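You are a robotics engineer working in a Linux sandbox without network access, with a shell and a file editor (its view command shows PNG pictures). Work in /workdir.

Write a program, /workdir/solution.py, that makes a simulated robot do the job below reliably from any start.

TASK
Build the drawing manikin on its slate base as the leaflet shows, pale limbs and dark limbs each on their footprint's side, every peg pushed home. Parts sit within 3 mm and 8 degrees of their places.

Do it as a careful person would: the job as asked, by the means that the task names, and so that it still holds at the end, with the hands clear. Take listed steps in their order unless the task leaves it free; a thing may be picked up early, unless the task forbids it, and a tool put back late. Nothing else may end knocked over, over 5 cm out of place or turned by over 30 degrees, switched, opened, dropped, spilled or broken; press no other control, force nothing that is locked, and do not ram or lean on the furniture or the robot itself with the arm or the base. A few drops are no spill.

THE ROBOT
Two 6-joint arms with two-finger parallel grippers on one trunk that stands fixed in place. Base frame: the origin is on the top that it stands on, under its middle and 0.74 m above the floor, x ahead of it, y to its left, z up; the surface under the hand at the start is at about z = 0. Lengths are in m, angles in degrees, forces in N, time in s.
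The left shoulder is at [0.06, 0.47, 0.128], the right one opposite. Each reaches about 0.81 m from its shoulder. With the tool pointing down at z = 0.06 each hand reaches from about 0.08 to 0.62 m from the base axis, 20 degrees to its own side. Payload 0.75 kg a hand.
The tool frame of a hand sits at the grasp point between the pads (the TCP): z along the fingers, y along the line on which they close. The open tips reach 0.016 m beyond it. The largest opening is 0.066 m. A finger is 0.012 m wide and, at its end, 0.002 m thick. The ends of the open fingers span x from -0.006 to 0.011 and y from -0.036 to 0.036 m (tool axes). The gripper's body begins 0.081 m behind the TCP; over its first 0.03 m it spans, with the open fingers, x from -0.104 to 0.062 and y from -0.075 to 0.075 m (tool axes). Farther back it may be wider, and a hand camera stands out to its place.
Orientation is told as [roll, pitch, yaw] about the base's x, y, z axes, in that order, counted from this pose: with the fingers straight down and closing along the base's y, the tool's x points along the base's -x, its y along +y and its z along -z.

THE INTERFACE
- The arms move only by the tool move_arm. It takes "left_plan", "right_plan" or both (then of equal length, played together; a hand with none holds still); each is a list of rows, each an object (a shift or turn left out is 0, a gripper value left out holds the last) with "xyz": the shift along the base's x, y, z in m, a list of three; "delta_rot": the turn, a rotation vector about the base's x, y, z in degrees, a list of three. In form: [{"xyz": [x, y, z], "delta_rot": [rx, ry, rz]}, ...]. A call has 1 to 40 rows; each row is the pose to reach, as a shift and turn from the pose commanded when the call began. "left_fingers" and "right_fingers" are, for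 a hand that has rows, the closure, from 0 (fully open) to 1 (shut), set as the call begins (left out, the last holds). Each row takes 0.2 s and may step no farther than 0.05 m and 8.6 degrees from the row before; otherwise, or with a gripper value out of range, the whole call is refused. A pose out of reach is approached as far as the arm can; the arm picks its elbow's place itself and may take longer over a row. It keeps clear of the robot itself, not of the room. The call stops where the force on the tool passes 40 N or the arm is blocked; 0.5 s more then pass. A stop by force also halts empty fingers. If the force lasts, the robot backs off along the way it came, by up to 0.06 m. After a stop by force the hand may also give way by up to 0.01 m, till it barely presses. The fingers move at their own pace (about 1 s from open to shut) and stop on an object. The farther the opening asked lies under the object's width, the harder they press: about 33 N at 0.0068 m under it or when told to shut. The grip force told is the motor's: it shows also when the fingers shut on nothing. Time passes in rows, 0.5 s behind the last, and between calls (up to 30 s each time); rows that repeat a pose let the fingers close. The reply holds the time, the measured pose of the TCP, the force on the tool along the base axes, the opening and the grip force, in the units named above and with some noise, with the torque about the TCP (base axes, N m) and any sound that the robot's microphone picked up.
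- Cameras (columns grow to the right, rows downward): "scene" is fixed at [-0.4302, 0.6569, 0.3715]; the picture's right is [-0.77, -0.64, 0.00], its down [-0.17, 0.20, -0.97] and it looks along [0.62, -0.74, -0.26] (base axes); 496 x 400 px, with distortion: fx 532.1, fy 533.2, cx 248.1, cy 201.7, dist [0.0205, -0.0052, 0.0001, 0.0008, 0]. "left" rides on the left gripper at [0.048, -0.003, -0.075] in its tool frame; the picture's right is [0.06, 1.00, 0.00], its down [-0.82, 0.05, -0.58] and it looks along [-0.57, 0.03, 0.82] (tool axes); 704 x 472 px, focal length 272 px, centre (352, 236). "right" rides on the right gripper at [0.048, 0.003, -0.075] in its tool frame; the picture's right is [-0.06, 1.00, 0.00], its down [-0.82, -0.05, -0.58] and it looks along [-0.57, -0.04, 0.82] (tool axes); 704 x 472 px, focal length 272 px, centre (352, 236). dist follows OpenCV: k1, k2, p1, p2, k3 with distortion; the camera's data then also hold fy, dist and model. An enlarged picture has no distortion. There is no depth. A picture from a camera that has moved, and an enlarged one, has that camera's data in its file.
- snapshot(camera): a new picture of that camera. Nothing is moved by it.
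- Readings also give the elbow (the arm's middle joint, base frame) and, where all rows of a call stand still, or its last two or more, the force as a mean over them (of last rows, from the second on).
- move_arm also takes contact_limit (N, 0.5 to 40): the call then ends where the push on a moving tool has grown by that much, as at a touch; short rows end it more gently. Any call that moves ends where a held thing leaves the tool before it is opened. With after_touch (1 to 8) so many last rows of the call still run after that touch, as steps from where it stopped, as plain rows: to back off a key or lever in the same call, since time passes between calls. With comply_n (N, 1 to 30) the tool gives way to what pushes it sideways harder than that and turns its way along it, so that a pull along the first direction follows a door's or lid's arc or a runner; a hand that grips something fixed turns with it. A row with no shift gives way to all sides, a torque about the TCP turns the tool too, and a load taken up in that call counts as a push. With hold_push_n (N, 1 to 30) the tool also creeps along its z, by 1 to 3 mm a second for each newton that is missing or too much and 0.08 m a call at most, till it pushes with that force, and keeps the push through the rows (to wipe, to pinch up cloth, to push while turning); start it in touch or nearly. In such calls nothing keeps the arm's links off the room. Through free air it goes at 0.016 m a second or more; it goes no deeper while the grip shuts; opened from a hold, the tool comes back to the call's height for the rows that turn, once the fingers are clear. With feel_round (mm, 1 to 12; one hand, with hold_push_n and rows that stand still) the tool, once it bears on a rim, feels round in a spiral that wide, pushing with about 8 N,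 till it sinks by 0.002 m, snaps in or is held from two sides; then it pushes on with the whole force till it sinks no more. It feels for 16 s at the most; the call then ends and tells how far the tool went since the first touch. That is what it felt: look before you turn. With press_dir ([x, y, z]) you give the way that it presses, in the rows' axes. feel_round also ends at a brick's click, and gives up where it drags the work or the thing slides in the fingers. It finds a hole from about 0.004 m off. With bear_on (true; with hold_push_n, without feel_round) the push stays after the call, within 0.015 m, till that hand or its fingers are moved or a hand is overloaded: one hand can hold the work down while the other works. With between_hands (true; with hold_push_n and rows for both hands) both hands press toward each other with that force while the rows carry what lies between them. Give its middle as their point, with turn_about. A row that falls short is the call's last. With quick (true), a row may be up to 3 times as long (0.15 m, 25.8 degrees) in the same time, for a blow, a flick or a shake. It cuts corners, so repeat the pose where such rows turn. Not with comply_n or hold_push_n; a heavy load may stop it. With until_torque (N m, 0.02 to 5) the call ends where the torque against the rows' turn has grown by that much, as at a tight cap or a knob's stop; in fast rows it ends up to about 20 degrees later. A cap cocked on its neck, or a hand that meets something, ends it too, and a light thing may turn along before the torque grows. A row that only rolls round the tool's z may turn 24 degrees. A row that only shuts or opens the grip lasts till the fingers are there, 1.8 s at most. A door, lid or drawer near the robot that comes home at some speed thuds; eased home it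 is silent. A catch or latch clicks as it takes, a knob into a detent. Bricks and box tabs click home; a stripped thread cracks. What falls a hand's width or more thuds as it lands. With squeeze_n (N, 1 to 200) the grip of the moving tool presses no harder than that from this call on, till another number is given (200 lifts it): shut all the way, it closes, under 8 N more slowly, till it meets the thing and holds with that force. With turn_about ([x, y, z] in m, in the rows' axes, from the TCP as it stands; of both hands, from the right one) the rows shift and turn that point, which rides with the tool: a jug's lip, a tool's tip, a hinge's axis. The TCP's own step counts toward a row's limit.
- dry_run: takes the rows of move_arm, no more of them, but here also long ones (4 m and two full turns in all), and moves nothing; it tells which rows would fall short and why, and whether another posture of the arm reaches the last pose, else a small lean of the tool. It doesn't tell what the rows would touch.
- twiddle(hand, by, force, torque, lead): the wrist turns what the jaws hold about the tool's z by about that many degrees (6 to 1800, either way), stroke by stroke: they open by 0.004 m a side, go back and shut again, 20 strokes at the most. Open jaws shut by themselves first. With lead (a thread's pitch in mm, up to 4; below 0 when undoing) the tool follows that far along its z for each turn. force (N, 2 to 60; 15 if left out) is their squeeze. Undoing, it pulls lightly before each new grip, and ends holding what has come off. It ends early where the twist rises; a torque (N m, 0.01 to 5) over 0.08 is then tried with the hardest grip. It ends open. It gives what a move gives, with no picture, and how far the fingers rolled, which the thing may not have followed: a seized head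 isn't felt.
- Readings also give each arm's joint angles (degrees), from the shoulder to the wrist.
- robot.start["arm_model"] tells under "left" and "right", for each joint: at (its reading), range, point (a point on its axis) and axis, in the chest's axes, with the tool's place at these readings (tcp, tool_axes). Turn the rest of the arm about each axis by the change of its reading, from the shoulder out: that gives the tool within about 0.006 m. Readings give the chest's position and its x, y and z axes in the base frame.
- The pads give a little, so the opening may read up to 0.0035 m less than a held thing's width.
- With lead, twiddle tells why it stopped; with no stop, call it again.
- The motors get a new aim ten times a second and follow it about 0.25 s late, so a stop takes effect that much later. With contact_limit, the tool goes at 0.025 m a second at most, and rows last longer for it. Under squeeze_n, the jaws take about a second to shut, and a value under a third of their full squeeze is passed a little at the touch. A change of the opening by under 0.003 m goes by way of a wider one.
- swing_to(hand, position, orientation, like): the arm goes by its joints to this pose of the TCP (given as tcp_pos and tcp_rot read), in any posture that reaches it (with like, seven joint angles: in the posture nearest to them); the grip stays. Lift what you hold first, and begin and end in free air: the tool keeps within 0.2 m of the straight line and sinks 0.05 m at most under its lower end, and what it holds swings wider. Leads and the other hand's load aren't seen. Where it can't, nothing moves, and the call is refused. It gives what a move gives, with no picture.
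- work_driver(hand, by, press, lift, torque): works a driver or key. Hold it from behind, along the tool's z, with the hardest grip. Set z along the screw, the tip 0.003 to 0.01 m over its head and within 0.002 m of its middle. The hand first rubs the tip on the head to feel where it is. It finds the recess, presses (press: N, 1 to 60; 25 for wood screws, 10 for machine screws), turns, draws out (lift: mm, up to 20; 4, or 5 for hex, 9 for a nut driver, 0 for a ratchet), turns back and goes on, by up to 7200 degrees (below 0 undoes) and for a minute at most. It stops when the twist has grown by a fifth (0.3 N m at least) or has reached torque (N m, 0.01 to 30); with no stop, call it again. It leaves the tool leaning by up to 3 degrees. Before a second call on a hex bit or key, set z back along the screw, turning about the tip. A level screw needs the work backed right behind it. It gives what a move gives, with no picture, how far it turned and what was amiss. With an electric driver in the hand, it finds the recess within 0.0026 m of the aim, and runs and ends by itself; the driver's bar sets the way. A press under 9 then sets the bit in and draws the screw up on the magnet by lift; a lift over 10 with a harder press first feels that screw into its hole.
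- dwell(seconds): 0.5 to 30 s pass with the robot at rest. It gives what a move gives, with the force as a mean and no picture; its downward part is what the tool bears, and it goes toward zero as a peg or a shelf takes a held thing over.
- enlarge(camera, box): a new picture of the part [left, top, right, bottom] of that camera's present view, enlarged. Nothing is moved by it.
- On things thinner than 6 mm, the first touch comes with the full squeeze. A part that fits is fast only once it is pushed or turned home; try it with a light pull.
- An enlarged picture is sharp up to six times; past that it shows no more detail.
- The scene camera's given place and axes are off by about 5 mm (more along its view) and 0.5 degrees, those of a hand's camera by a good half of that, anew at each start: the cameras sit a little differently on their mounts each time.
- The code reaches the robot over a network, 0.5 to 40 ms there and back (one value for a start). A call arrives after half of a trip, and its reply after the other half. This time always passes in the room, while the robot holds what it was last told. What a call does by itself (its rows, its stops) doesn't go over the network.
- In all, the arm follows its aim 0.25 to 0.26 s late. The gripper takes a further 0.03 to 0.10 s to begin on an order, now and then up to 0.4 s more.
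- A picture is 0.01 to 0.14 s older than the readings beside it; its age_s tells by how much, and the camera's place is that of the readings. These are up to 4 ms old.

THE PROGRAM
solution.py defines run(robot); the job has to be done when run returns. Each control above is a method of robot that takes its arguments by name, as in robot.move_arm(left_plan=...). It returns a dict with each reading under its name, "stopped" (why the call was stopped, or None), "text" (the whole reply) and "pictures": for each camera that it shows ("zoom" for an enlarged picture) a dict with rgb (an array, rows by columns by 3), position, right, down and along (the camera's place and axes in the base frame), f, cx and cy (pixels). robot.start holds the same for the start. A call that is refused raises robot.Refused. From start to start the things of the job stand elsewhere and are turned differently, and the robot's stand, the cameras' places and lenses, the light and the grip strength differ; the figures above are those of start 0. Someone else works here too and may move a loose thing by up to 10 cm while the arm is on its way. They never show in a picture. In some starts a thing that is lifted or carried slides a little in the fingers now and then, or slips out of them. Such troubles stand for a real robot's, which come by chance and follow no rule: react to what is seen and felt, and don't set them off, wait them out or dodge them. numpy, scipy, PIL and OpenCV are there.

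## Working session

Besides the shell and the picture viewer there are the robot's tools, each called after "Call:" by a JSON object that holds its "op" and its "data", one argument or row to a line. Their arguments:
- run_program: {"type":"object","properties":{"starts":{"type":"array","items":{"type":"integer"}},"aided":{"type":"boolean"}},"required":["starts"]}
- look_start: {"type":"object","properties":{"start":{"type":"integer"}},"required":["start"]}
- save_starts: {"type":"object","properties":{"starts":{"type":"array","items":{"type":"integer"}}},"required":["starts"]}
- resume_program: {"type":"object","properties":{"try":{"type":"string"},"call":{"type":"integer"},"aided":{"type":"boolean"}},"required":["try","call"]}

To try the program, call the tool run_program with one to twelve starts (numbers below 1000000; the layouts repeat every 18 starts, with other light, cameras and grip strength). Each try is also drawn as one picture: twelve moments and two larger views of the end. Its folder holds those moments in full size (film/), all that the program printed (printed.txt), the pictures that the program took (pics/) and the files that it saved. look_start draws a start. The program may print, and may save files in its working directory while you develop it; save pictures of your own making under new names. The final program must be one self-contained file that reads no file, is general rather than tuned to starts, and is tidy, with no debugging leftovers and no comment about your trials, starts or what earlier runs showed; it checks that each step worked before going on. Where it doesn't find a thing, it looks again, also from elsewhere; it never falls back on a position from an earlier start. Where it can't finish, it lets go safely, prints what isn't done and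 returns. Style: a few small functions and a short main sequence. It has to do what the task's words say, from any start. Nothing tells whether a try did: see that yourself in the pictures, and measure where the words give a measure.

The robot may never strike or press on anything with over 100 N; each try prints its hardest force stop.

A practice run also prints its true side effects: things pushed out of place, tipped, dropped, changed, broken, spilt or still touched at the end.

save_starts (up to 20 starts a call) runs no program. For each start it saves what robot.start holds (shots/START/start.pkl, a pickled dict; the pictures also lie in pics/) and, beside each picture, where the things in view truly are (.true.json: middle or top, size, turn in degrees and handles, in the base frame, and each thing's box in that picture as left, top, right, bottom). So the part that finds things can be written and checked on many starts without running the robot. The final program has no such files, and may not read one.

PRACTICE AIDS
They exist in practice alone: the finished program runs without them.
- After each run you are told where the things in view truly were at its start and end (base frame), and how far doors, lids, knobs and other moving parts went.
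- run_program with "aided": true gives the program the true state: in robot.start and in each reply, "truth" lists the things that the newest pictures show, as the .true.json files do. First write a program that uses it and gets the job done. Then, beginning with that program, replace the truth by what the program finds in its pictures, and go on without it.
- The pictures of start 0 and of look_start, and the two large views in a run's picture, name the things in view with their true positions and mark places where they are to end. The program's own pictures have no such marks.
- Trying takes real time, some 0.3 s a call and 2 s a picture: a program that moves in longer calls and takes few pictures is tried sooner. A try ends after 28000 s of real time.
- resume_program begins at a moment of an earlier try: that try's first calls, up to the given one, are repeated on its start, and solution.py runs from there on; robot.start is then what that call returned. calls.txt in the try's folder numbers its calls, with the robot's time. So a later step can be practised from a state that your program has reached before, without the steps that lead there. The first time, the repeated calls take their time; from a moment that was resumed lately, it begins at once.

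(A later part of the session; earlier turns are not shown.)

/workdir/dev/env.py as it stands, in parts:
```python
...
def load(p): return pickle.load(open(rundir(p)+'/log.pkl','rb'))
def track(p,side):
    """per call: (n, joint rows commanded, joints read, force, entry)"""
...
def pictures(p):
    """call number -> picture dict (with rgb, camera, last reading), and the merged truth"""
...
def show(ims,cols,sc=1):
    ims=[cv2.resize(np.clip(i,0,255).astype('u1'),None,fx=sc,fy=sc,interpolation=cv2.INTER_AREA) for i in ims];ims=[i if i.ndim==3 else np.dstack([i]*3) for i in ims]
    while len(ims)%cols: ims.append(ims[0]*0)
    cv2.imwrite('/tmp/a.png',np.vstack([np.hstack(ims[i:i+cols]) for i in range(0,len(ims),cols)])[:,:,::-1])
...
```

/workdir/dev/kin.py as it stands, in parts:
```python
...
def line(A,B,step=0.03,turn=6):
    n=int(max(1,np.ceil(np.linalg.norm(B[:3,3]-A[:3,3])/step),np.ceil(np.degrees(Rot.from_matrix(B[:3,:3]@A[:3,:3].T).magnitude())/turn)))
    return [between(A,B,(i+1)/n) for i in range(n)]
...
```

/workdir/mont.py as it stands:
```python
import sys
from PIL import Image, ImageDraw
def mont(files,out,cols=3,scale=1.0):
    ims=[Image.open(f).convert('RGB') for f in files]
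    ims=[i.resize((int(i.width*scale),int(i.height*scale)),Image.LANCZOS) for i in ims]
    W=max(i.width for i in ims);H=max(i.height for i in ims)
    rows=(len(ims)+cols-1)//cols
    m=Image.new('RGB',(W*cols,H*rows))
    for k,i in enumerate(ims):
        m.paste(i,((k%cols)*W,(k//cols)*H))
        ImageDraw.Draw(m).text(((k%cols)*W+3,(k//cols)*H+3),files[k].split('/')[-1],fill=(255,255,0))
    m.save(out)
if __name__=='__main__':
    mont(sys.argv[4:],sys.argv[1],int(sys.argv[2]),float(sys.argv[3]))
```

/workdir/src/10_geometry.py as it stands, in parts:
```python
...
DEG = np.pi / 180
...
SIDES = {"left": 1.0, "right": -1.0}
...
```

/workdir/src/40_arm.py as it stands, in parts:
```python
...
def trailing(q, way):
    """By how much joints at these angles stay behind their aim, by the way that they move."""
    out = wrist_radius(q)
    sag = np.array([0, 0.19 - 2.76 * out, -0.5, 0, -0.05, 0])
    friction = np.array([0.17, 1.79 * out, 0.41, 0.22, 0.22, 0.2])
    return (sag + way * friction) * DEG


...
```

```bash
cd /workdir && ls runs | tail -5; ls runs/016*; R=$(ls -d runs/016*9* | head -1); echo $R; grep -n "=====" $R/dbg.txt; awk '/===== dark thigh/,0' $R/dbg.txt | cut -c1-170 | head -120
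```

```text
015_start26
015_start28
015_start31
016_start20
016_start9
runs/016_start20:
calls.txt
dbg.txt
film
film.png
log.pkl
ov.pkl
pics
printed.txt
solution.py

runs/016_start9:
calls.txt
dbg.txt
film
film.png
log.pkl
ov.pkl
pics
printed.txt
solution.py
runs/016_start9
40:[49] ===== pale foot
63:[73] ===== dark foot
90:[101] ===== pale shin
114:[126] ===== dark shin
139:[152] ===== pale thigh
162:[178] ===== dark thigh
203:[224] ===== pelvis
[178] ===== dark thigh
[178] costs [(np.float64(0.3), 25), (np.float64(0.4), 20), (np.float64(0.8), 15), (np.float64(1.1), 30)]
[178] grip right 25.00 [ 60.72   0.58 127.63  12.72  28.06 -24.57] [79.91 16.62 81.71  0.17 56.47 -0.36]
[178] route 0.00 22.00 114.00
[179] route 0.00 22.00 114.00
[181] locate [-1.83  1.63 -0.59 -0.08  0.07 -1.38] 0.68 0.94 vs truth [-4.  -3.2 -0.8 -0.2  0.  91.9] tilt 0
[183] locate [ 0.19 -0.12  2.22  0.24 -0.02 -0.21] 0.82 0.95 vs truth [-3.8 -3.4  1.4 -0.  -0.2 91.7] tilt 0
[187] grasp err [-0.36 -0.7  -0.44  0.03  0.02 -0.07]
[188] width 25.20 27.50
[189] route 0.00 22.00 114.00
[191] figure [-1.35  0.76  2.78 -0.13 -0.07 -0.05] 0.76
[191] held [-1.16 -0.05 -0.42  1.37  0.28 -0.78] 0.73
[193] figure [ 0.11 -0.76  0.2   0.17  0.05  0.02] 0.76
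[193] held [ 0.13  0.1   0.25  0.24 -0.22 -0.05] 0.80
[194] down [-0.75  0.01 14.16 -0.27  0.02 -0.24] 0.00 [1.7, 17.2, 3.4]
[195] down [-0.25  0.4  11.45 -0.   -0.02  0.17] 0.00 [1.7, 18.9, 2.2]
[196] down [ 2.11  0.17 10.81 -0.06 -0.28 -0.18] 0.00 [1.8, 13.1, 0.8]
[197] down [-1.16  0.48  9.93 -0.02 -0.02  0.13] 0.00 [2.0, 16.7, 1.9]
[198] down [-1.68  0.48  9.55  0.14  0.15  0.39] 0.00 [2.2, 18.1, 2.9]
[199] down [-1.1   1.76  9.51  0.65  0.09 -0.31] 1.00 [0.2, 2.3, 10.2]
[200] down [-1.1   0.42  9.58  0.33 -0.24 -0.04] 2.00 [-1.9, -10.0, 2.0]
[201] down [-1.26  0.43  9.59  0.22  0.05  0.33] 2 [-2.3, -7.8, 2.2]
[202] down [-1.06  0.06  9.61 -0.04  0.08 -0.13] 2 [-2.6, -10.0, 0.6]
[203] down [-1.15  0.12  9.57  0.    0.07  0.16] 2 [-0.5, 3.2, 10.5]
[204] down [-0.95  0.05  9.59  0.02  0.07  0.26] 2 [-2.1, -4.3, 6.9]
[207] figure [-0.5   0.63 -0.1  -0.1  -0.03 -0.01] 0.78
[207] held [-0.17 -0.04 -0.22 -0.22  1.08 -0.02] 0.69
[209] figure [ 0.19 -0.69  0.55  0.15  0.02  0.05] 0.77
[209] held [ 0.    0.07  0.5   0.31 -0.15 -0.24] 0.80
[210] down [ 0.07 -0.59 12.3  -0.24 -0.04 -0.02] 0.00 [2.1, 18.4, 1.5]
[211] down [ 0.26  0.27 11.29  0.06 -0.07 -0.09] 0.00 [1.2, 16.7, 2.7]
[212] down [ 0.38 -0.03 10.59  0.06 -0.07 -0.11] 0.00 [1.7, 16.3, 2.9]
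[213] down [ 1.07  0.51  7.76  0.18 -0.   -0.14] 0.00 [0.4, 1.4, 6.3]
[214] down [ 0.73  0.47  5.8   0.1  -0.    0.04] 0.00 [0.9, 2.1, 4.9]
[215] down [ 1.21  0.39  1.38 -0.17 -0.25 -0.15] 0.00 [1.1, 1.4, 6.7]
[216] down [ 0.93  0.49 -0.23 -0.05 -0.36  0.04] 0.00 [3.3, 18.6, 1.9]
[217] down [ 1.13  0.2  -0.11  0.01 -0.19  0.23] 0.00 [2.0, 15.4, 0.6]
[218] down [ 1.03 -0.12 -0.1   0.2  -0.03 -0.02] 2.00 [2.8, 16.4, 2.9]
[219] NOTE move_arm {'heard': 'snap'}
[219] down [ 1.23 -0.87 -1.61 -0.15 -0.18 -0.19] 4.00 [1.7, -6.2, 5.9]
[223] check [ 0.    0.55 -1.76 -1.44  0.13 -0.08] 0.81 0.77 TRUE [-0.9  0.5  0.8 12. ] tilt 0
[224] ===== pelvis
[224] costs [(np.float64(1.6), 15), (np.float64(1.6), 15), (np.float64(1.6), 20), (np.float64(1.6), 20)]
[224] grip left 20.00 [-23.82 -17.28 151.89 -28.48  40.76  87.32] [-72.94  -0.74  93.32  -9.42  69.77  28.72]
[224] route 0.00 22.00 114.00
[225] route 0.00 22.00 114.00
[227] locate [ 0.06  0.1   0.48 -0.19 -0.05 -0.94] 0.91 0.98 vs truth [  5.7  -3.8   1.3  -0.    0.1 178.9] tilt 0
[229] locate [ 0.39 -0.23 -0.68  0.02 -0.11  0.21] 0.88 0.99 vs truth [  6.1  -4.1   0.6  -0.2   0.1 179.2] tilt 0
[230] grasp err [ 0.28  0.19  0.67  0.26 -0.26 -0.51]
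[231] width 34.20 35.50
[232] route 0.00 22.00 114.00
[234] figure [ 1.64 -0.11  1.19  0.08 -0.05 -0.12] 0.84
[234] held [-0.55  0.01  0.15  0.13 -0.17 -0.12] 0.85
[236] figure [ 0.2   0.34  0.57 -0.03 -0.02 -0.08] 0.84
[236] held [ 0.03  0.08 -0.01 -0.2   0.04 -0.22] 0.85
[237] down [-0.02  0.85 13.23  0.11  0.2  -0.16] 0.00 [0.9, -2.4, 3.9]
[238] down [ 0.25  0.44  9.93  0.12 -0.28 -0.09] 0.00 [1.1, -1.1, 4.8]
[239] down [-0.08  0.05  7.72  0.14 -0.18 -0.12] 0.00 [0.2, -0.5, 5.0]
[240] down [-0.56  0.22  5.27 -0.2   0.17  0.2 ] 0.00 [3.5, -12.7, 3.1]
[241] down [ 0.49 -0.06  0.95 -0.06 -0.16 -0.09] 0.00 [-0.9, -1.4, 3.9]
[242] down [ 0.47 -0.5  -0.88  0.11  0.2   0.08] 0.00 [-0.3, 1.3, 3.3]
[243] down [ 0.52 -0.57 -0.99  0.18 -0.    0.14] 0.00 [3.2, -6.0, -2.1]
[244] down [-0.42 -0.69 -0.98  0.09  0.1  -0.18] 2.00 [3.4, -10.1, 3.6]
[245] down [-0.08  0.44 -0.95 -0.07 -0.24  0.14] 4.00 [4.3, -9.9, 8.6]
[246] down [ 0.43 -0.86 -1.    0.23  0.27  0.05] 6.00 [-3.0, 6.1, 5.4]
[247] down [-0.13  0.45 -1.06 -0.04 -0.07 -0.12] 8.00 [3.7, -8.4, 14.0]
[248] down [ 0.15 -0.58 -0.89  0.16 -0.1  -0.03] 10.00 [-2.1, 7.7, 12.6]
[249] down [-0.37  1.74 -0.79  0.19  0.08 -0.09] 12.00 [2.3, -10.3, 19.2]
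[252] figure [-0.   -0.67 -0.81  0.08 -0.04 -0.06] 0.80
[252] held [-0.07 -0.08  0.03  0.27 -0.53  0.36] 0.83
[254] figure [-0.32 -0.42 -0.81 -0.03  0.04  0.2 ] 0.77
[254] held [ 0.08  0.05 -0.03 -0.17 -0.01 -0.25] 0.84
[255] down [-0.81 -0.09 15.2  -0.05 -0.18 -0.29] 0.00 [-0.2, -0.3, 4.7]
[256] down [ 0.2  -0.02 11.87  0.22  0.16  0.09] 0.00 [-0.2, -0.4, 4.4]
[257] down [ 0.46 -0.06  8.97  0.15 -0.22 -0.18] 0.00 [4.3, -12.9, 3.9]
[258] down [-0.13  0.05  7.21 -0.09  0.12  0.04] 0.00 [3.4, -12.3, 3.5]
[259] down [ 0.86 -0.41  4.38  0.07 -0.11  0.1 ] 0.00 [-1.3, 2.9, 2.8]
[260] down [-0.22  0.06  0.49 -0.03 -0.1  -0.08] 0.00 [4.2, -11.9, 4.8]
[261] down [-0.13 -1.09  0.65 -0.42 -0.03 -0.07] 0.00 [1.0, -2.4, 8.8]
[262] down [-0.04 -1.09  0.65 -0.42 -0.02  0.12] 2.00 [-2.9, 7.9, 1.3]
[263] down [ 0.17 -0.72  0.62 -0.23 -0.05  0.12] 4.00 [-1.6, 5.9, 4.8]
[264] down [ 0.3  -0.69  0.61 -0.14 -0.16  0.15] 6.00 [-0.5, 2.4, 11.4]
[265] down [ 0.53 -0.45  0.83 -0.29  0.15  0.16] 8.00 [1.5, -3.0, 19.5]
[266] down [ 0.53 -0.45  0.83 -0.29  0.15  0.16] 10.00 [2.9, -4.7, 27.1]
[267] down [ 0.55 -0.56  0.73 -0.31  0.05  0.19] 12.00 [2.3, -8.8, 32.2]
[270] figure [-0.03  0.31  0.48  0.04 -0.06 -0.19] 0.79
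[270] held [-0.08 -0.03  0.01  0.12 -0.05  0.17] 0.84
[272] figure [ 0.09  0.21  0.41 -0.02  0.03  0.08] 0.82
[272] held [ 0.07  0.03 -0.03 -0.1   0.08 -0.15] 0.84
[273] down [ 0.04  0.09 13.61  0.03  0.23 -0.03] 0.00 [4.8, -12.5, 2.7]
[274] down [ 0.42 -0.06 10.52 -0.05 -0.24 -0.07] 0.00 [3.8, -12.1, 3.3]
[275] down [-0.   -1.37  6.59  0.2   0.02  0.25] 0.00 [-1.2, 1.5, 2.5]
[276] down [ 0.4  -0.23  0.89  0.1   0.01 -0.13] 0.00 [4.1, -12.2, 3.9]
[277] down [-0.05  0.55 -0.36 -0.21 -0.02  0.11] 0.00 [4.2, -11.1, 4.8]
[278] down [-0.31 -0.3  -0.18 -0.09  0.06  0.07] 0.00 [-2.9, 8.9, -5.0]
[279] down [-0.28 -0.41 -0.18 -0.11 -0.04 -0.09] 2.00 [0.5, 2.2, 3.6]
[280] down [-0.   -0.13 -0.21  0.1   0.02 -0.03] 4.00 [-1.6, 6.6, 2.4]
[281] down [ 0.12  0.7  -0.42  0.2  -0.   -0.03] 6.00 [1.5, -8.2, 10.2]
[282] down [-0.21  1.11 -0.44 -0.33 -0.1   0.04] 8.00 [3.0, -9.0, 13.7]
[283] down [ 0.24  0.4  -0.15 -0.34  0.37 -0.01] 10.00 [-2.8, 6.8, 13.6]
[284] down [ 0.29  0.46 -0.17 -0.18  0.16  0.05] 12.00 [-1.0, 7.9, 16.2]
[287] figure [-0.13 -0.06 -0.35 -0.01 -0.02 -0.02] 0.80
[287] held [-0.05 -0.02  0.01  0.11 -0.22  0.2 ] 0.83
[289] figure [ 0.17  0.29  0.6  -0.05  0.04  0.06] 0.83
[289] held [ 0.03  0.06 -0.03 -0.23 -0.   -0.31] 0.84
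[290] down [-0.11  0.93 14.05  0.23  0.01 -0.2 ] 0.00 [0.8, -1.1, 4.9]
[291] down [ 0.38 -0.42 11.06  0.13  0.04  0.11] 0.00 [0.5, -0.9, 4.0]
[292] down [-0.03 -0.25  9.17  0.05  0.14  0.09] 0.00 [2.6, -10.2, 2.2]
[293] down [-0.62 -0.63  7.76  0.08 -0.25 -0.19] 0.00 [4.4, -11.4, 3.7]
[294] down [-0.54  0.42  6.01 -0.28  0.01  0.06] 0.00 [2.7, -11.0, 2.7]
[295] down [ 0.35  0.53  2.   -0.2  -0.11  0.01] 0.00 [-0.4, -0.5, 3.8]
[296] down [-0.37 -0.17 -0.5  -0.2  -0.11  0.01] 0.00 [-0.2, -0.4, 4.9]
[297] down [-0.54 -0.04 -0.05  0.13  0.02 -0.06] 0.00 [-3.4, 8.8, -5.5]
[298] down [-0.27  0.29 -0.63 -0.03  0.23 -0.11] 2.00 [3.3, -10.3, 6.4]
[299] down [ 0.1   0.41 -0.64  0.03  0.03 -0.05] 2.00 [0.6, -1.4, -5.5]
[300] down [ 0.01  0.71 -0.44  0.03  0.03 -0.15] 4.00 [1.1, -5.9, -1.6]
[301] down [ 0.05  0.43 -0.54  0.1  -0.17 -0.09] 6.00 [0.0, 1.3, 10.7]
[302] down [ 0.09  0.11 -0.64  0.03  0.04  0.05] 8.00 [-2.9, 3.9, 11.4]
[303] down [ 0.36  0.07 -0.63 -0.05  0.15  0.12] 10.00 [-1.2, 3.9, 12.7]
[304] down [ 0.29  0.11 -0.64  0.03  0.04  0.15] 12.00 [-0.4, 3.6, 17.0]
```

```bash
cd /workdir && grep -n "TRUE\|NOTE" runs/016_start9/dbg.txt | cut -c1-150; sed -n 240,252p runs/016_start9/calls.txt | cut -c1-150; cat > /tmp/t.py <<'E'
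exec(open('/workdir/dev/env.py').read())
D=load('016_start9')
for n in (235,242,248,250,266,268):
    r=D['log'][n]['reply']
    print(n+1,D['log'][n]['name'],[(t['name'],t['centre'],t['yaw'],t['tilt']) for t in r.get('truth',[]) if 'pelvis' in t['name'] or 'thigh' in t['name']])
print([t for t in D['log'][235]['reply']['truth'] if 'pelvis' in t['name']])
print(D['log'][248]['reply']['text'])
E
python3 /tmp/t.py
```

```text
60:[68] NOTE move_arm {'heard': 'snap'}
62:[72] check [-0.05  0.51  1.19 -0.29 -0.01 -0.2 ] 0.92 0.63 TRUE [-0.7  0.1 -0.2  0. ] tilt 0
87:[96] NOTE move_arm {'heard': 'snap'}
89:[100] check [-0.09  0.32 -0.37  0.15  0.02 -0.02] 0.84 0.76 TRUE [-0.1  0.4 -0.2 -1. ] tilt 0
111:[121] NOTE move_arm {'heard': 'snap'}
113:[125] check [-0.43  1.13  0.11  0.67  0.35 -0.09] 0.81 0.87 TRUE [-0.3  0.3 -0.2 -1. ] tilt 0
136:[147] NOTE move_arm {'heard': 'snap'}
138:[151] check [-0.09 -0.84  0.61  0.12 -0.11  0.51] 0.83 0.75 TRUE [-0.9  0.5 -0.2 13. ] tilt 0
159:[173] NOTE move_arm {'heard': 'snap'}
161:[177] check [-0.24  0.26  0.26  0.19  0.09 -0.64] 0.78 0.89 TRUE [ -0.3   0.3   0.8 -17. ] tilt 0
200:[219] NOTE move_arm {'heard': 'snap'}
202:[223] check [ 0.    0.55 -1.76 -1.44  0.13 -0.08] 0.81 0.77 TRUE [-0.9  0.5  0.8 12. ] tilt 0
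240 323.1 s move_arm
241 323.8 s move_arm
242 324.6 s move_arm
243 325.3 s move_arm
244 326.1 s move_arm
245 326.8 s move_arm
246 327.5 s move_arm
247 328.2 s move_arm
248 328.9 s move_arm
249 329.7 s move_arm
250 331.4 s move_arm
251 333.1 s move_arm
252 333.1 s enlarge
236 enlarge [('manikin pelvis', [0.154, 0.067, 0.251], -99.0, 1), ('pale manikin thigh', [0.157, 0.083, 0.167], -116.0, 0), ('dark manikin thigh', [0.152, 0.05, 0.167], -87.0, 0)]
243 move_arm [('manikin pelvis', [0.155, 0.067, 0.231], -99.0, 0), ('pale manikin thigh', [0.157, 0.083, 0.167], -116.0, 0), ('dark manikin thigh', [0.152, 0.05, 0.167], -87.0, 0)]
249 move_arm [('manikin pelvis', [0.154, 0.069, 0.231], -99.0, 0), ('pale manikin thigh', [0.156, 0.085, 0.167], -116.0, 1), ('dark manikin thigh', [0.151, 0.051, 0.167], -87.0, 1)]
251 move_arm [('manikin pelvis', [0.181, 0.071, 0.29], -99.0, 0), ('pale manikin thigh', [0.157, 0.083, 0.167], -116.0, 0), ('dark manikin thigh', [0.152, 0.05, 0.167], -87.0, 0)]
267 move_arm [('manikin pelvis', [0.155, 0.066, 0.23], -99.0, 0), ('pale manikin thigh', [0.157, 0.083, 0.166], -116.0, 0), ('dark manikin thigh', [0.152, 0.049, 0.167], -87.0, 0)]
269 move_arm [('manikin pelvis', [0.179, 0.07, 0.288], -99.0, 0), ('pale manikin thigh', [0.157, 0.083, 0.167], -116.0, 0), ('dark manikin thigh', [0.152, 0.049, 0.167], -87.0, 0)]
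[{'name': 'manikin pelvis', 'centre': [0.154, 0.067, 0.251], 'size': [0.059, 0.036, 0.061], 'yaw': -99.0, 'tilt': 1, 'foot_top_z': [0.22, 0.281]}]
t: 329.7
left_tcp_pos: [0.1603, 0.0755, 0.2214]
left_tcp_rot: [-0.1, -17.6, -100.0]
left_contact_force: [2.3, -10.3, 19.2]
left_wrist_torque: [0.15, -0.12, -0.06]
left_width: 0.0342
left_grip_force: 32.8
left_joint angles: [71.7, -1.2, 0.0, 94.5, 8.8, 71.3, -30.1]
left_elbow: [0.077, 0.4189, 0.4289]
right_tcp_pos: [0.2167, -0.334, 0.2517]
right_tcp_rot: [-7.1, 0.1, 48.1]
right_contact_force: [1.1, 0.9, -0.2]
right_wrist_torque: [0.13, -0.07, 0.05]
right_width: 0.0492
right_grip_force: 0.0
right_joint angles: [47.8, -28.8, 0.0, 113.0, -7.1, 95.8, -1.2]
right_elbow: [-0.0021, -0.538, 0.42]
left joints allow a turn about the tool's z of: [140.0, -200.0]
chest position: [0.0, -0.0, 0.1282]
chest axes: [[1.0, 0.0, 0.0001], [0.0, 1.0, 0.0001], [-0.0001, -0.0001, 1.0]]
```

```bash
cd /workdir && cat > solution.py <<'E'
def run(robot):
    def tell(tag,r):
        print(tag,r.get('heard'),r['stopped'],r['left_tcp_pos'],r['left_contact_force'],[(t['name'][-6:],t['centre'],t['foot_top_z'],t['yaw'],t['tilt']) for t in r.get('truth',[]) if 'pelvis' in t['name']])
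    print([t for t in robot.start['truth']])
    tell('dwell',robot.dwell(seconds=2))
    for f in (6,12,20,30):
        r=robot.move_arm(left_plan=[{}]*8,hold_push_n=f,press_dir=[0,0,-1]);tell(f,r)
    print(r['text'])
E
```

```text
(no output)
```

Call:
{"op": "resume_program", "data": {
  "try": "016_start9",
  "call": 243,
  "aided": true
}}

```text
start 9: the program ran to its end; ended at 336 s after 5 calls; force stops 0; side effects: doll pelvis is still touched; picture: runs/017_start9/film.png
truly, at the start (base frame, m): manikin base middle [0.154, 0.066, 0.015], turned -99.0 degrees; pale manikin upper arm middle [0.116, 0.267, 0.022], turned 90.0 degrees; pale manikin forearm middle [0.171, 0.193, 0.042], turned -90.0 degrees; pale manikin hand middle [0.061, 0.265, 0.028], turned -90.0 degrees; dark manikin upper arm middle [0.107, -0.186, 0.022], turned -93.0 degrees; dark manikin forearm middle [0.166, -0.116, 0.042], turned -93.0 degrees; dark manikin hand middle [0.052, -0.181, 0.028], turned 87.0 degrees; manikin pelvis middle [0.221, 0.333, 0.039], turned -90.0 degrees; pale manikin foot middle [0.051, 0.198, 0.027], turned -90.0 degrees; pale manikin shin middle [0.186, 0.258, 0.051], turned -90.0 degrees; pale manikin thigh middle [0.236, 0.198, 0.053], turned -90.0 degrees; dark manikin foot middle [0.045, -0.114, 0.027], turned -93.0 degrees; dark manikin shin middle [0.177, -0.181, 0.051], turned -93.0 degrees; dark manikin thigh middle [0.23, -0.124, 0.053], turned -93.0 degrees; manikin chest middle [0.208, -0.258, 0.045], turned -3.0 degrees; manikin neck middle [0.061, 0.338, 0.023], turned -90.0 degrees
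truly, at the end (base frame, m): manikin base middle [0.154, 0.066, 0.015], turned -99.0 degrees; pale manikin upper arm middle [0.116, 0.267, 0.022], turned 90.0 degrees; pale manikin forearm middle [0.171, 0.193, 0.042], turned -90.0 degrees; pale manikin hand middle [0.061, 0.265, 0.028], turned -90.0 degrees; dark manikin upper arm middle [0.107, -0.186, 0.022], turned -93.0 degrees; dark manikin forearm middle [0.166, -0.116, 0.042], turned -93.0 degrees; dark manikin hand middle [0.052, -0.181, 0.028], turned 87.0 degrees; manikin pelvis middle [0.156, 0.061, 0.231], turned -99.0 degrees; pale manikin foot middle [0.147, 0.084, 0.04], turned -99.0 degrees; pale manikin shin middle [0.157, 0.082, 0.09], turned -100.0 degrees; pale manikin thigh middle [0.158, 0.08, 0.167], turned -116.0 degrees; dark manikin foot middle [0.142, 0.051, 0.04], turned -100.0 degrees; dark manikin shin middle [0.152, 0.048, 0.09], turned -86.0 degrees; dark manikin thigh middle [0.152, 0.046, 0.167], turned -87.0 degrees; manikin chest middle [0.208, -0.258, 0.045], turned -3.0 degrees; manikin neck middle [0.06, 0.338, 0.023], turned -90.0 degrees
ilt': 0, 'foot_top_z': [0.022, 0.059]}, {'name': 'pale manikin shin', 'centre': [0.157, 0.083, 0.09], 'size': [0.022, 0.022, 0.084], 'yaw': -100.0, 'tilt': 0, 'foot_top_z': [0.048, 0.133]}, {'name': 'pale manikin thigh', 'centre': [0.157, 0.083, 0.167], 'size': [0.028, 0.028, 0.088], 'yaw': -116.0, 'tilt': 0, 'foot_top_z': [0.122, 0.211]}, {'name': 'dark manikin foot', 'centre': [0.142, 0.051, 0.04], 'size': [0.02, 0.047, 0.036], 'yaw': -100.0, 'tilt': 0, 'foot_top_z': [0.022, 0.059]}, {'name': 'dark manikin shin', 'centre': [0.152, 0.05, 0.09], 'size': [0.022, 0.022, 0.084], 'yaw': -86.0, 'tilt': 0, 'foot_top_z': [0.048, 0.133]}, {'name':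 'dark manikin thigh', 'centre': [0.152, 0.05, 0.167], 'size': [0.028, 0.028, 0.088], 'yaw': -87.0, 'tilt': 0, 'foot_top_z': [0.122, 0.211]}, {'name': 'manikin chest', 'centre': [0.208, -0.258, 0.045], 'size': [0.106, 0.038, 0.072], 'yaw': -3.0, 'tilt': 0, 'foot_top_z': [0.009, 0.082]}, {'name': 'manikin neck', 'centre': [0.06, 0.338, 0.023], 'size': [0.018, 0.018, 0.028], 'yaw': -90.0, 'tilt': 0, 'foot_top_z': [0.009, 0.038]}]
dwell None None [0.1612, 0.0734, 0.2215] [1.3, -5.5, -2.5] [('pelvis', [0.155, 0.067, 0.231], [0.2, 0.261], -99.0, 0)]
6 None None [0.1609, 0.0726, 0.221] [2.8, -7.7, 10.1] [('pelvis', [0.155, 0.066, 0.231], [0.2, 0.261], -99.0, 0)]
12 None None [0.1607, 0.0727, 0.2208] [1.3, -4.1, 15.1] [('pelvis', [0.154, 0.066, 0.231], [0.2, 0.261], -99.0, 1)]
20 None None [0.1604, 0.0708, 0.2206] [1.6, -1.3, 26.3] [('pelvis', [0.154, 0.064, 0.231], [0.2, 0.261], -98.0, 1)]
30 None None [0.1617, 0.0689, 0.2194] [1.4, -1.3, 35.3] [('pelvis', [0.156, 0.061, 0.231], [0.2, 0.261], -99.0, 1)]
t: 336.3
left_tcp_pos: [0.1617, 0.0689, 0.2194]
left_tcp_rot: [2.5, -22.8, -100.1]
left_contact_force: [1.4, -1.3, 35.3]
left_mean force: [1.77, -1.68, 33.36]
left_wrist_torque: [0.26, 0.0, -0.02]
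left_width: 0.0341
left_grip_force: 33.0
left_joint angles: [71.7, -3.3, 0.0, 98.6, 9.3, 63.7, -30.5]
left_elbow: [0.0731, 0.4301, 0.4311]
right_tcp_pos: [0.2166, -0.3344, 0.2517]
right_tcp_rot: [-7.1, 0.1, 48.1]
right_contact_force: [1.0, 0.9, -0.6]
right_mean force: [1.55, 1.39, -0.17]
right_wrist_torque: [0.14, -0.02, 0.03]
right_width: 0.0492
right_grip_force: 0.1
right_joint angles: [47.8, -28.9, 0.0, 113.0, -7.1, 95.8, -1.2]
right_elbow: [-0.002, -0.5391, 0.42]
left joints allow a turn about the tool's z of: [140.0, -200.0]
chest position: [0.0, -0.0, 0.1282]
chest axes: [[1.0, 0.0, 0.0002], [0.0, 1.0, 0.0], [-0.0002, 0.0, 1.0]]
```

```bash
cd /workdir && cat > /tmp/t.py <<'E'
exec(open('/workdir/dev/env.py').read())
rows=[]
for run in ('016_start9','016_start20'):
  for side in SIDES:
    T=track(run,side)
    for a,b in zip(T,T[1:]):
        if len(b[1])==2 and b[0]==a[0]+1 and abs(b[3][2])<9:
            rows.append(np.r_[(b[1][-1]-a[2]-trailing(a[2],0))/DEG,(b[2]-a[2])/DEG,(trailing(a[2],1)-trailing(a[2],0))/DEG])
R=np.array(rows);print(len(R))
W=330;im=np.full((2*W,3*W,3),255,'u1')
for j in range(6):
    o=np.array([j%3*W+W//2,j//3*W+W//2]);s=W/2/(1.6 if j in(1,2) else .8)
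    for g in np.arange(-1.6,1.61,.2):
        if abs(g*s)<=W/2:
            c=(0,0,0) if abs(g)<.01 else (220,220,220)
            cv2.line(im,(int(o[0]+g*s),o[1]-W//2),(int(o[0]+g*s),o[1]+W//2),c);cv2.line(im,(o[0]-W//2,int(o[1]+g*s)),(o[0]+W//2,int(o[1]+g*s)),c)
    for r in R:
        if abs(r[j]*s)<W/2 and abs(r[6+j]*s)<W/2: cv2.circle(im,(int(o[0]+r[j]*s),int(o[1]-r[6+j]*s)),2,(200,0,0),-1)
cv2.imwrite('/tmp/a.png',im)
E
python3 /tmp/t.py
```

```text
119
```

View /tmp/a.png

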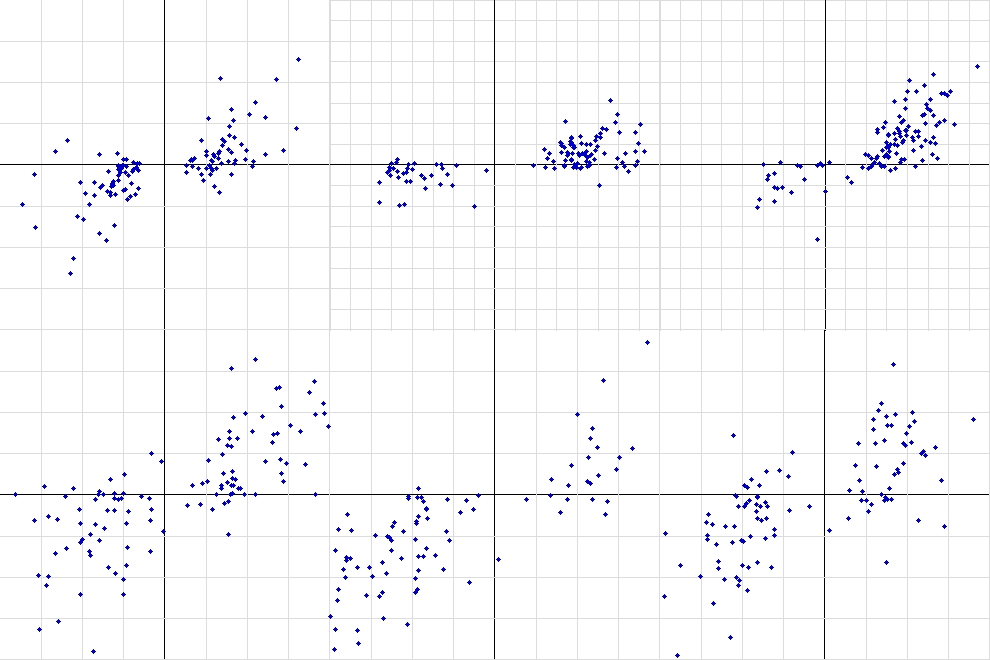

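```bash
cd /workdir && grep "seen" runs/016_start9/dbg.txt | cut -c1-120; ls pics start0/pics | head -30; grep -n "hand" dev/shapes.py | cut -c1-250
```

```text
[42] seen chest 0.89 vs truth [ -5.2  -4.5  -0.2  -0.3   0.2 178.6] tilt 0
[42] seen pelvis 0.26 vs truth [-177.9 -590.    -3.3    0.    -0.    90.4] tilt 0
[42] seen pale thigh 0.39 vs truth [-189.9 -453.    -0.5    0.1    0.    88.8] tilt 0
[42] seen dark thigh 0.83 vs truth [-2.1 -4.9 -0.2 -0.2 -0.1 93.3] tilt 0
[42] seen head 0.92 
[42] seen dark shin 0.83 vs truth [-3.4 -3.6 -2.1 -0.2 -0.3 90.8] tilt 0
[42] seen dark upper arm 0.88 vs truth [-3.5 -2.4 -2.8 -0.1 -0.  -1.3] tilt 0
[42] seen dark foot 0.89 vs truth [-2.  -0.9 -3.3 -0.1  0.  -0.8] tilt 0
[42] seen dark forearm 0.84 vs truth [-2.4 -1.9 -3.7 -0.1 -0.2 93.4] tilt 0
[42] seen dark hand 0.75 vs truth [-4.  -2.  -2.8  0.1  0.1 -0.4] tilt 0
[49] seen pelvis 0.94 vs truth [  4.6  -3.9   0.8   0.1  -0.2 179.9] tilt 0
[49] seen pale thigh 0.91 vs truth [ 2.5 -4.4  0.3  0.   0.  91.5] tilt 0
[49] seen pale shin 0.89 vs truth [ 2.9 -3.5  0.5  0.4  0.3 90.7] tilt 0
[49] seen pale upper arm 0.91 vs truth [ 3.1 -2.7 -0.   0.  -0.  -0.8] tilt 0
[49] seen pale foot 0.87 vs truth [ 2.6 -1.6  0.1  0.  -0.  -0.8] tilt 0
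[49] seen pale forearm 0.88 vs truth [ 2.5 -3.5  0.1  0.  -0.  90.5] tilt 0
[49] seen pale hand 0.88 vs truth [ 3.6 -1.   0.3  0.  -0.1 -0.7] tilt 0
[49] seen neck 0.86 vs truth [ 4.4 -1.4 -0.   0.   0.  89.2] tilt 0
pics:

start0/pics:
000_left.json
000_left.png
000_right.json
000_right.png
000_scene.json
000_scene.png
12: 'hand':{'z': [0.0, 8.33, 17.6, 28.16, 34.7, 38.1], 'rx': [6.05, 9.67, 10.92, 10.03, 6.81, 2.94], 'ry': [6.07, 6.62, 5.93, 4.31, 3.13, 1.89], 'tz': [9.04, 16.06, 23.0], 'tr': [3.24, 2.63, 2.03], 'tx': [6.24, 12.07, 13.59], 'ty': [0.0, 0.0, 0.0]},
20:    p=P[{'palehand':'hand','darkhand':'hand','prints':'base','palepeg':'base','darkpeg':'base'}.get(n,n)];p={k:np.array(v,float) for k,v in p.items()}
31:    if 'hand' in n: return [barrel(p['z'],p['rx'],p['ry']),barrel(p['tz'],p['tr'],x=p['tx'],y=p['ty']*(1 if n=='darkhand' else -1))]
39:    return (w[0]+'hand' if w[-1]=='hand' else w[-1]),('dark' if w[0]=='dark' else 'slate' if w[-1]=='base' else 'pale')
```

View /workdir/runs/017_start9/film.png

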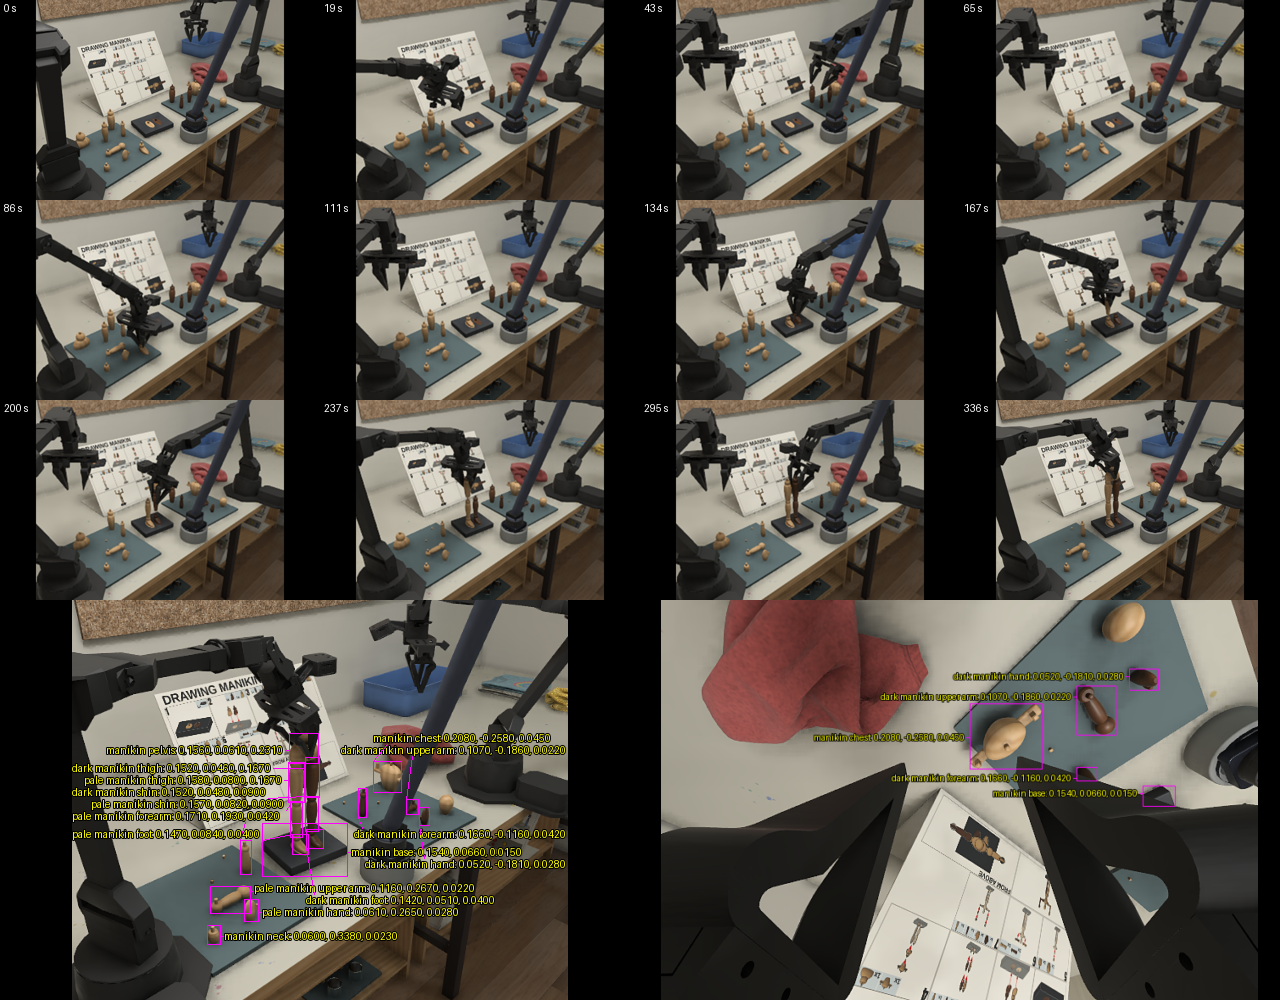

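```bash
cd /workdir && ls runs | head -20 | tr '\n' ' '; ls runs/001*/pics runs/002*/pics | head -40 | tr '\n' ' '; cat > /tmp/t.py <<'E'
exec(open('/workdir/dev/env.py').read())
P,truth,D=pictures('016_start9')
print([k for k in P if 30<k<50])
ims=[cv2.imread(P[k]['file'])[::-1,::-1,::-1] for k in (42,229)]
show(ims,2)
E
python3 /tmp/t.py
```

```text
002_start9 003_start9 004_start9 005_start9 006_start9 007_start2 007_start4 007_start8 008_start9 009_start9 010_start9 011_start9 012_start9 013_start1 013_start2 013_start3 013_start9 014_start9 015_start18 015_start20 runs/002_start9/pics: 000_left.json 000_left.png 000_right.json 000_right.png 000_scene.json 000_scene.png 001_zoom.json 001_zoom.png 002_zoom.json 002_zoom.png 003_zoom.json 003_zoom.png 004_zoom.json 004_zoom.png 005_zoom.json 005_zoom.png 006_zoom.json 006_zoom.png 007_zoom.json 007_zoom.png 008_zoom.json 008_zoom.png 009_zoom.json 009_zoom.png 010_zoom.json 010_zoom.png 011_zoom.json 011_zoom.png 012_zoom.json 012_zoom.png [31, 33, 35, 38, 40, 42, 45, 47, 49]ls: cannot access 'runs/001*/pics': No such file or directory
```

View /tmp/a.png

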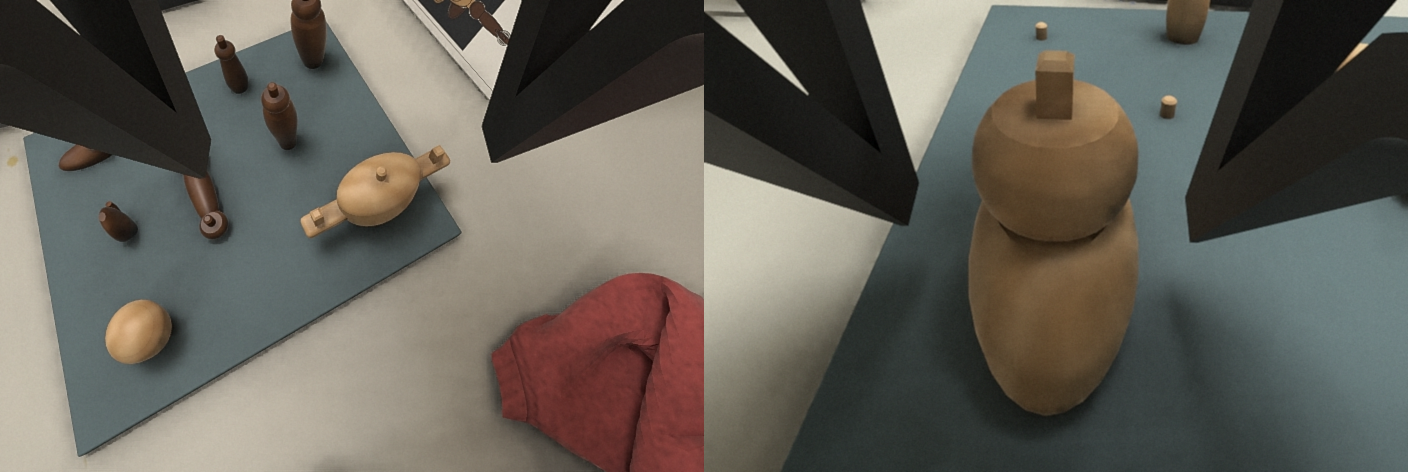

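```bash
cd /workdir && rm -f /tmp/a.png; cat runs/002_start9/solution.py | tail -20 | cut -c1-160; python3 mont.py /tmp/a.png 4 0.4 runs/002_start9/pics/0*_zoom.png
```

```text
def run(robot):
    for box in ([80,55,280,235],[90,85,170,150],[150,70,250,135],[100,130,190,195],[160,120,260,185],[130,165,210,230],[195,140,275,205],
                [70,210,190,310],[120,265,240,355],[185,215,280,280],[250,155,340,230],[310,170,400,250]):
        r=robot.enlarge(camera="scene",box=box)
        print(r["text"], {k:v for k,v in r["pictures"]["zoom"].items() if k!="rgb"}, r["pictures"]["zoom"]["rgb"].shape)
    print([a for a in dir(robot) if not a.startswith('_')])
```

View /tmp/a.png

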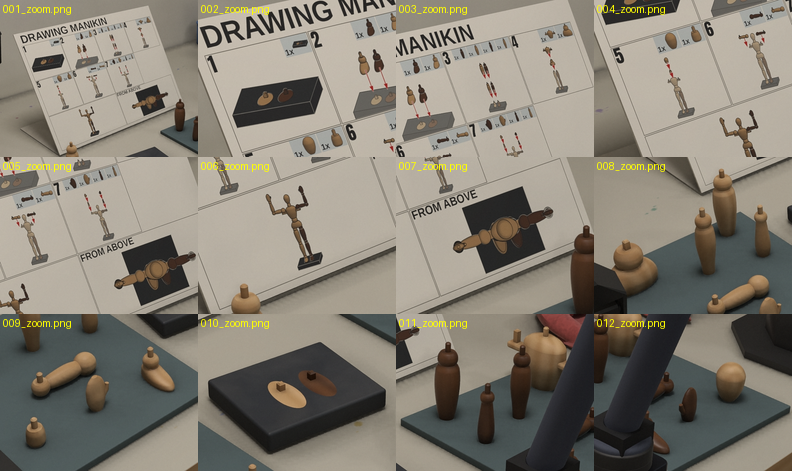

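```bash
cd /workdir && rm -f /tmp/a.png; python3 -c "
import cv2,numpy as np
a=cv2.imread('runs/002_start9/pics/006_zoom.png');b=cv2.imread('runs/002_start9/pics/007_zoom.png');print(a.shape)
a=cv2.resize(a[50:190,140:340],None,fx=3,fy=3,interpolation=cv2.INTER_CUBIC);b=cv2.resize(b[85:295,120:420],None,fx=2,fy=2,interpolation=cv2.INTER_CUBIC)
cv2.imwrite('/tmp/a.png',np.hstack([a,b]))"
```

```text
(394, 496, 3)
```

View /tmp/a.png

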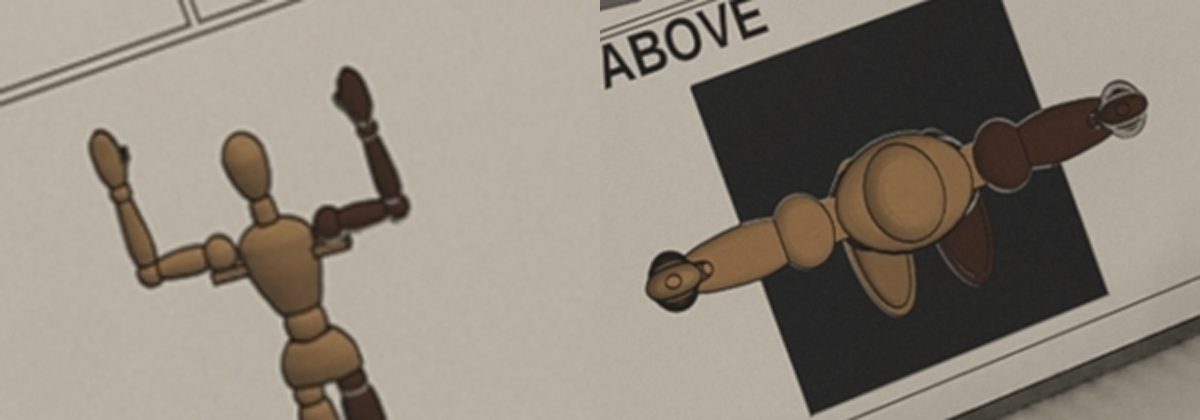

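```bash
cd /workdir && cat > /tmp/t.py <<'E'
exec(open('/workdir/dev/env.py').read())
for r in sorted(glob.glob('/workdir/runs/01[56]*')):
    P,truth,D=pictures(r)
    print(r[-10:],truth.get('manikin head'),[truth.get(n,{}).get('yaw') for n in('dark manikin foot','manikin base')])
print({k:v['size'] for k,v in truth.items() if 'dark' not in k})
E
python3 /tmp/t.py
```

```text
15_start18 {'name': 'manikin head', 'centre': [0.04, -0.339, 0.031], 'size': [0.032, 0.032, 0.044], 'yaw': -91.0, 'tilt': 0, 'foot_top_z': [0.009, 0.053]} [-91.0, -71.0]
15_start20 None [-94.0, -89.0]
15_start22 {'name': 'manikin head', 'centre': [0.102, -0.285, 0.031], 'size': [0.032, 0.032, 0.044], 'yaw': -83.0, 'tilt': 0, 'foot_top_z': [0.009, 0.053]} [-83.0, -73.0]
15_start23 {'name': 'manikin head', 'centre': [0.103, -0.269, 0.031], 'size': [0.032, 0.032, 0.044], 'yaw': -83.0, 'tilt': 0, 'foot_top_z': [0.009, 0.053]} [-83.0, -102.0]
15_start25 {'name': 'manikin head', 'centre': [0.071, -0.297, 0.031], 'size': [0.032, 0.032, 0.044], 'yaw': -87.0, 'tilt': 0, 'foot_top_z': [0.009, 0.053]} [-87.0, -108.0]
15_start26 {'name': 'manikin head', 'centre': [0.07, -0.27, 0.031], 'size': [0.032, 0.032, 0.044], 'yaw': -95.0, 'tilt': 0, 'foot_top_z': [0.009, 0.053]} [-95.0, -107.0]
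15_start28 None [-95.0, -102.0]
15_start31 None [-85.0, -71.0]
16_start20 None [-89.0, -89.0]
016_start9 None [-100.0, -99.0]
{'manikin base': [0.13, 0.11, 0.03], 'pale manikin upper arm': [0.075, 0.024, 0.026], 'pale manikin forearm': [0.018, 0.018, 0.066], 'pale manikin hand': [0.028, 0.013, 0.038], 'manikin pelvis': [0.059, 0.036, 0.061], 'pale manikin foot': [0.02, 0.047, 0.036], 'pale manikin shin': [0.022, 0.022, 0.084], 'pale manikin thigh': [0.028, 0.028, 0.088], 'manikin chest': [0.106, 0.038, 0.072], 'manikin neck': [0.018, 0.018, 0.028]}
```

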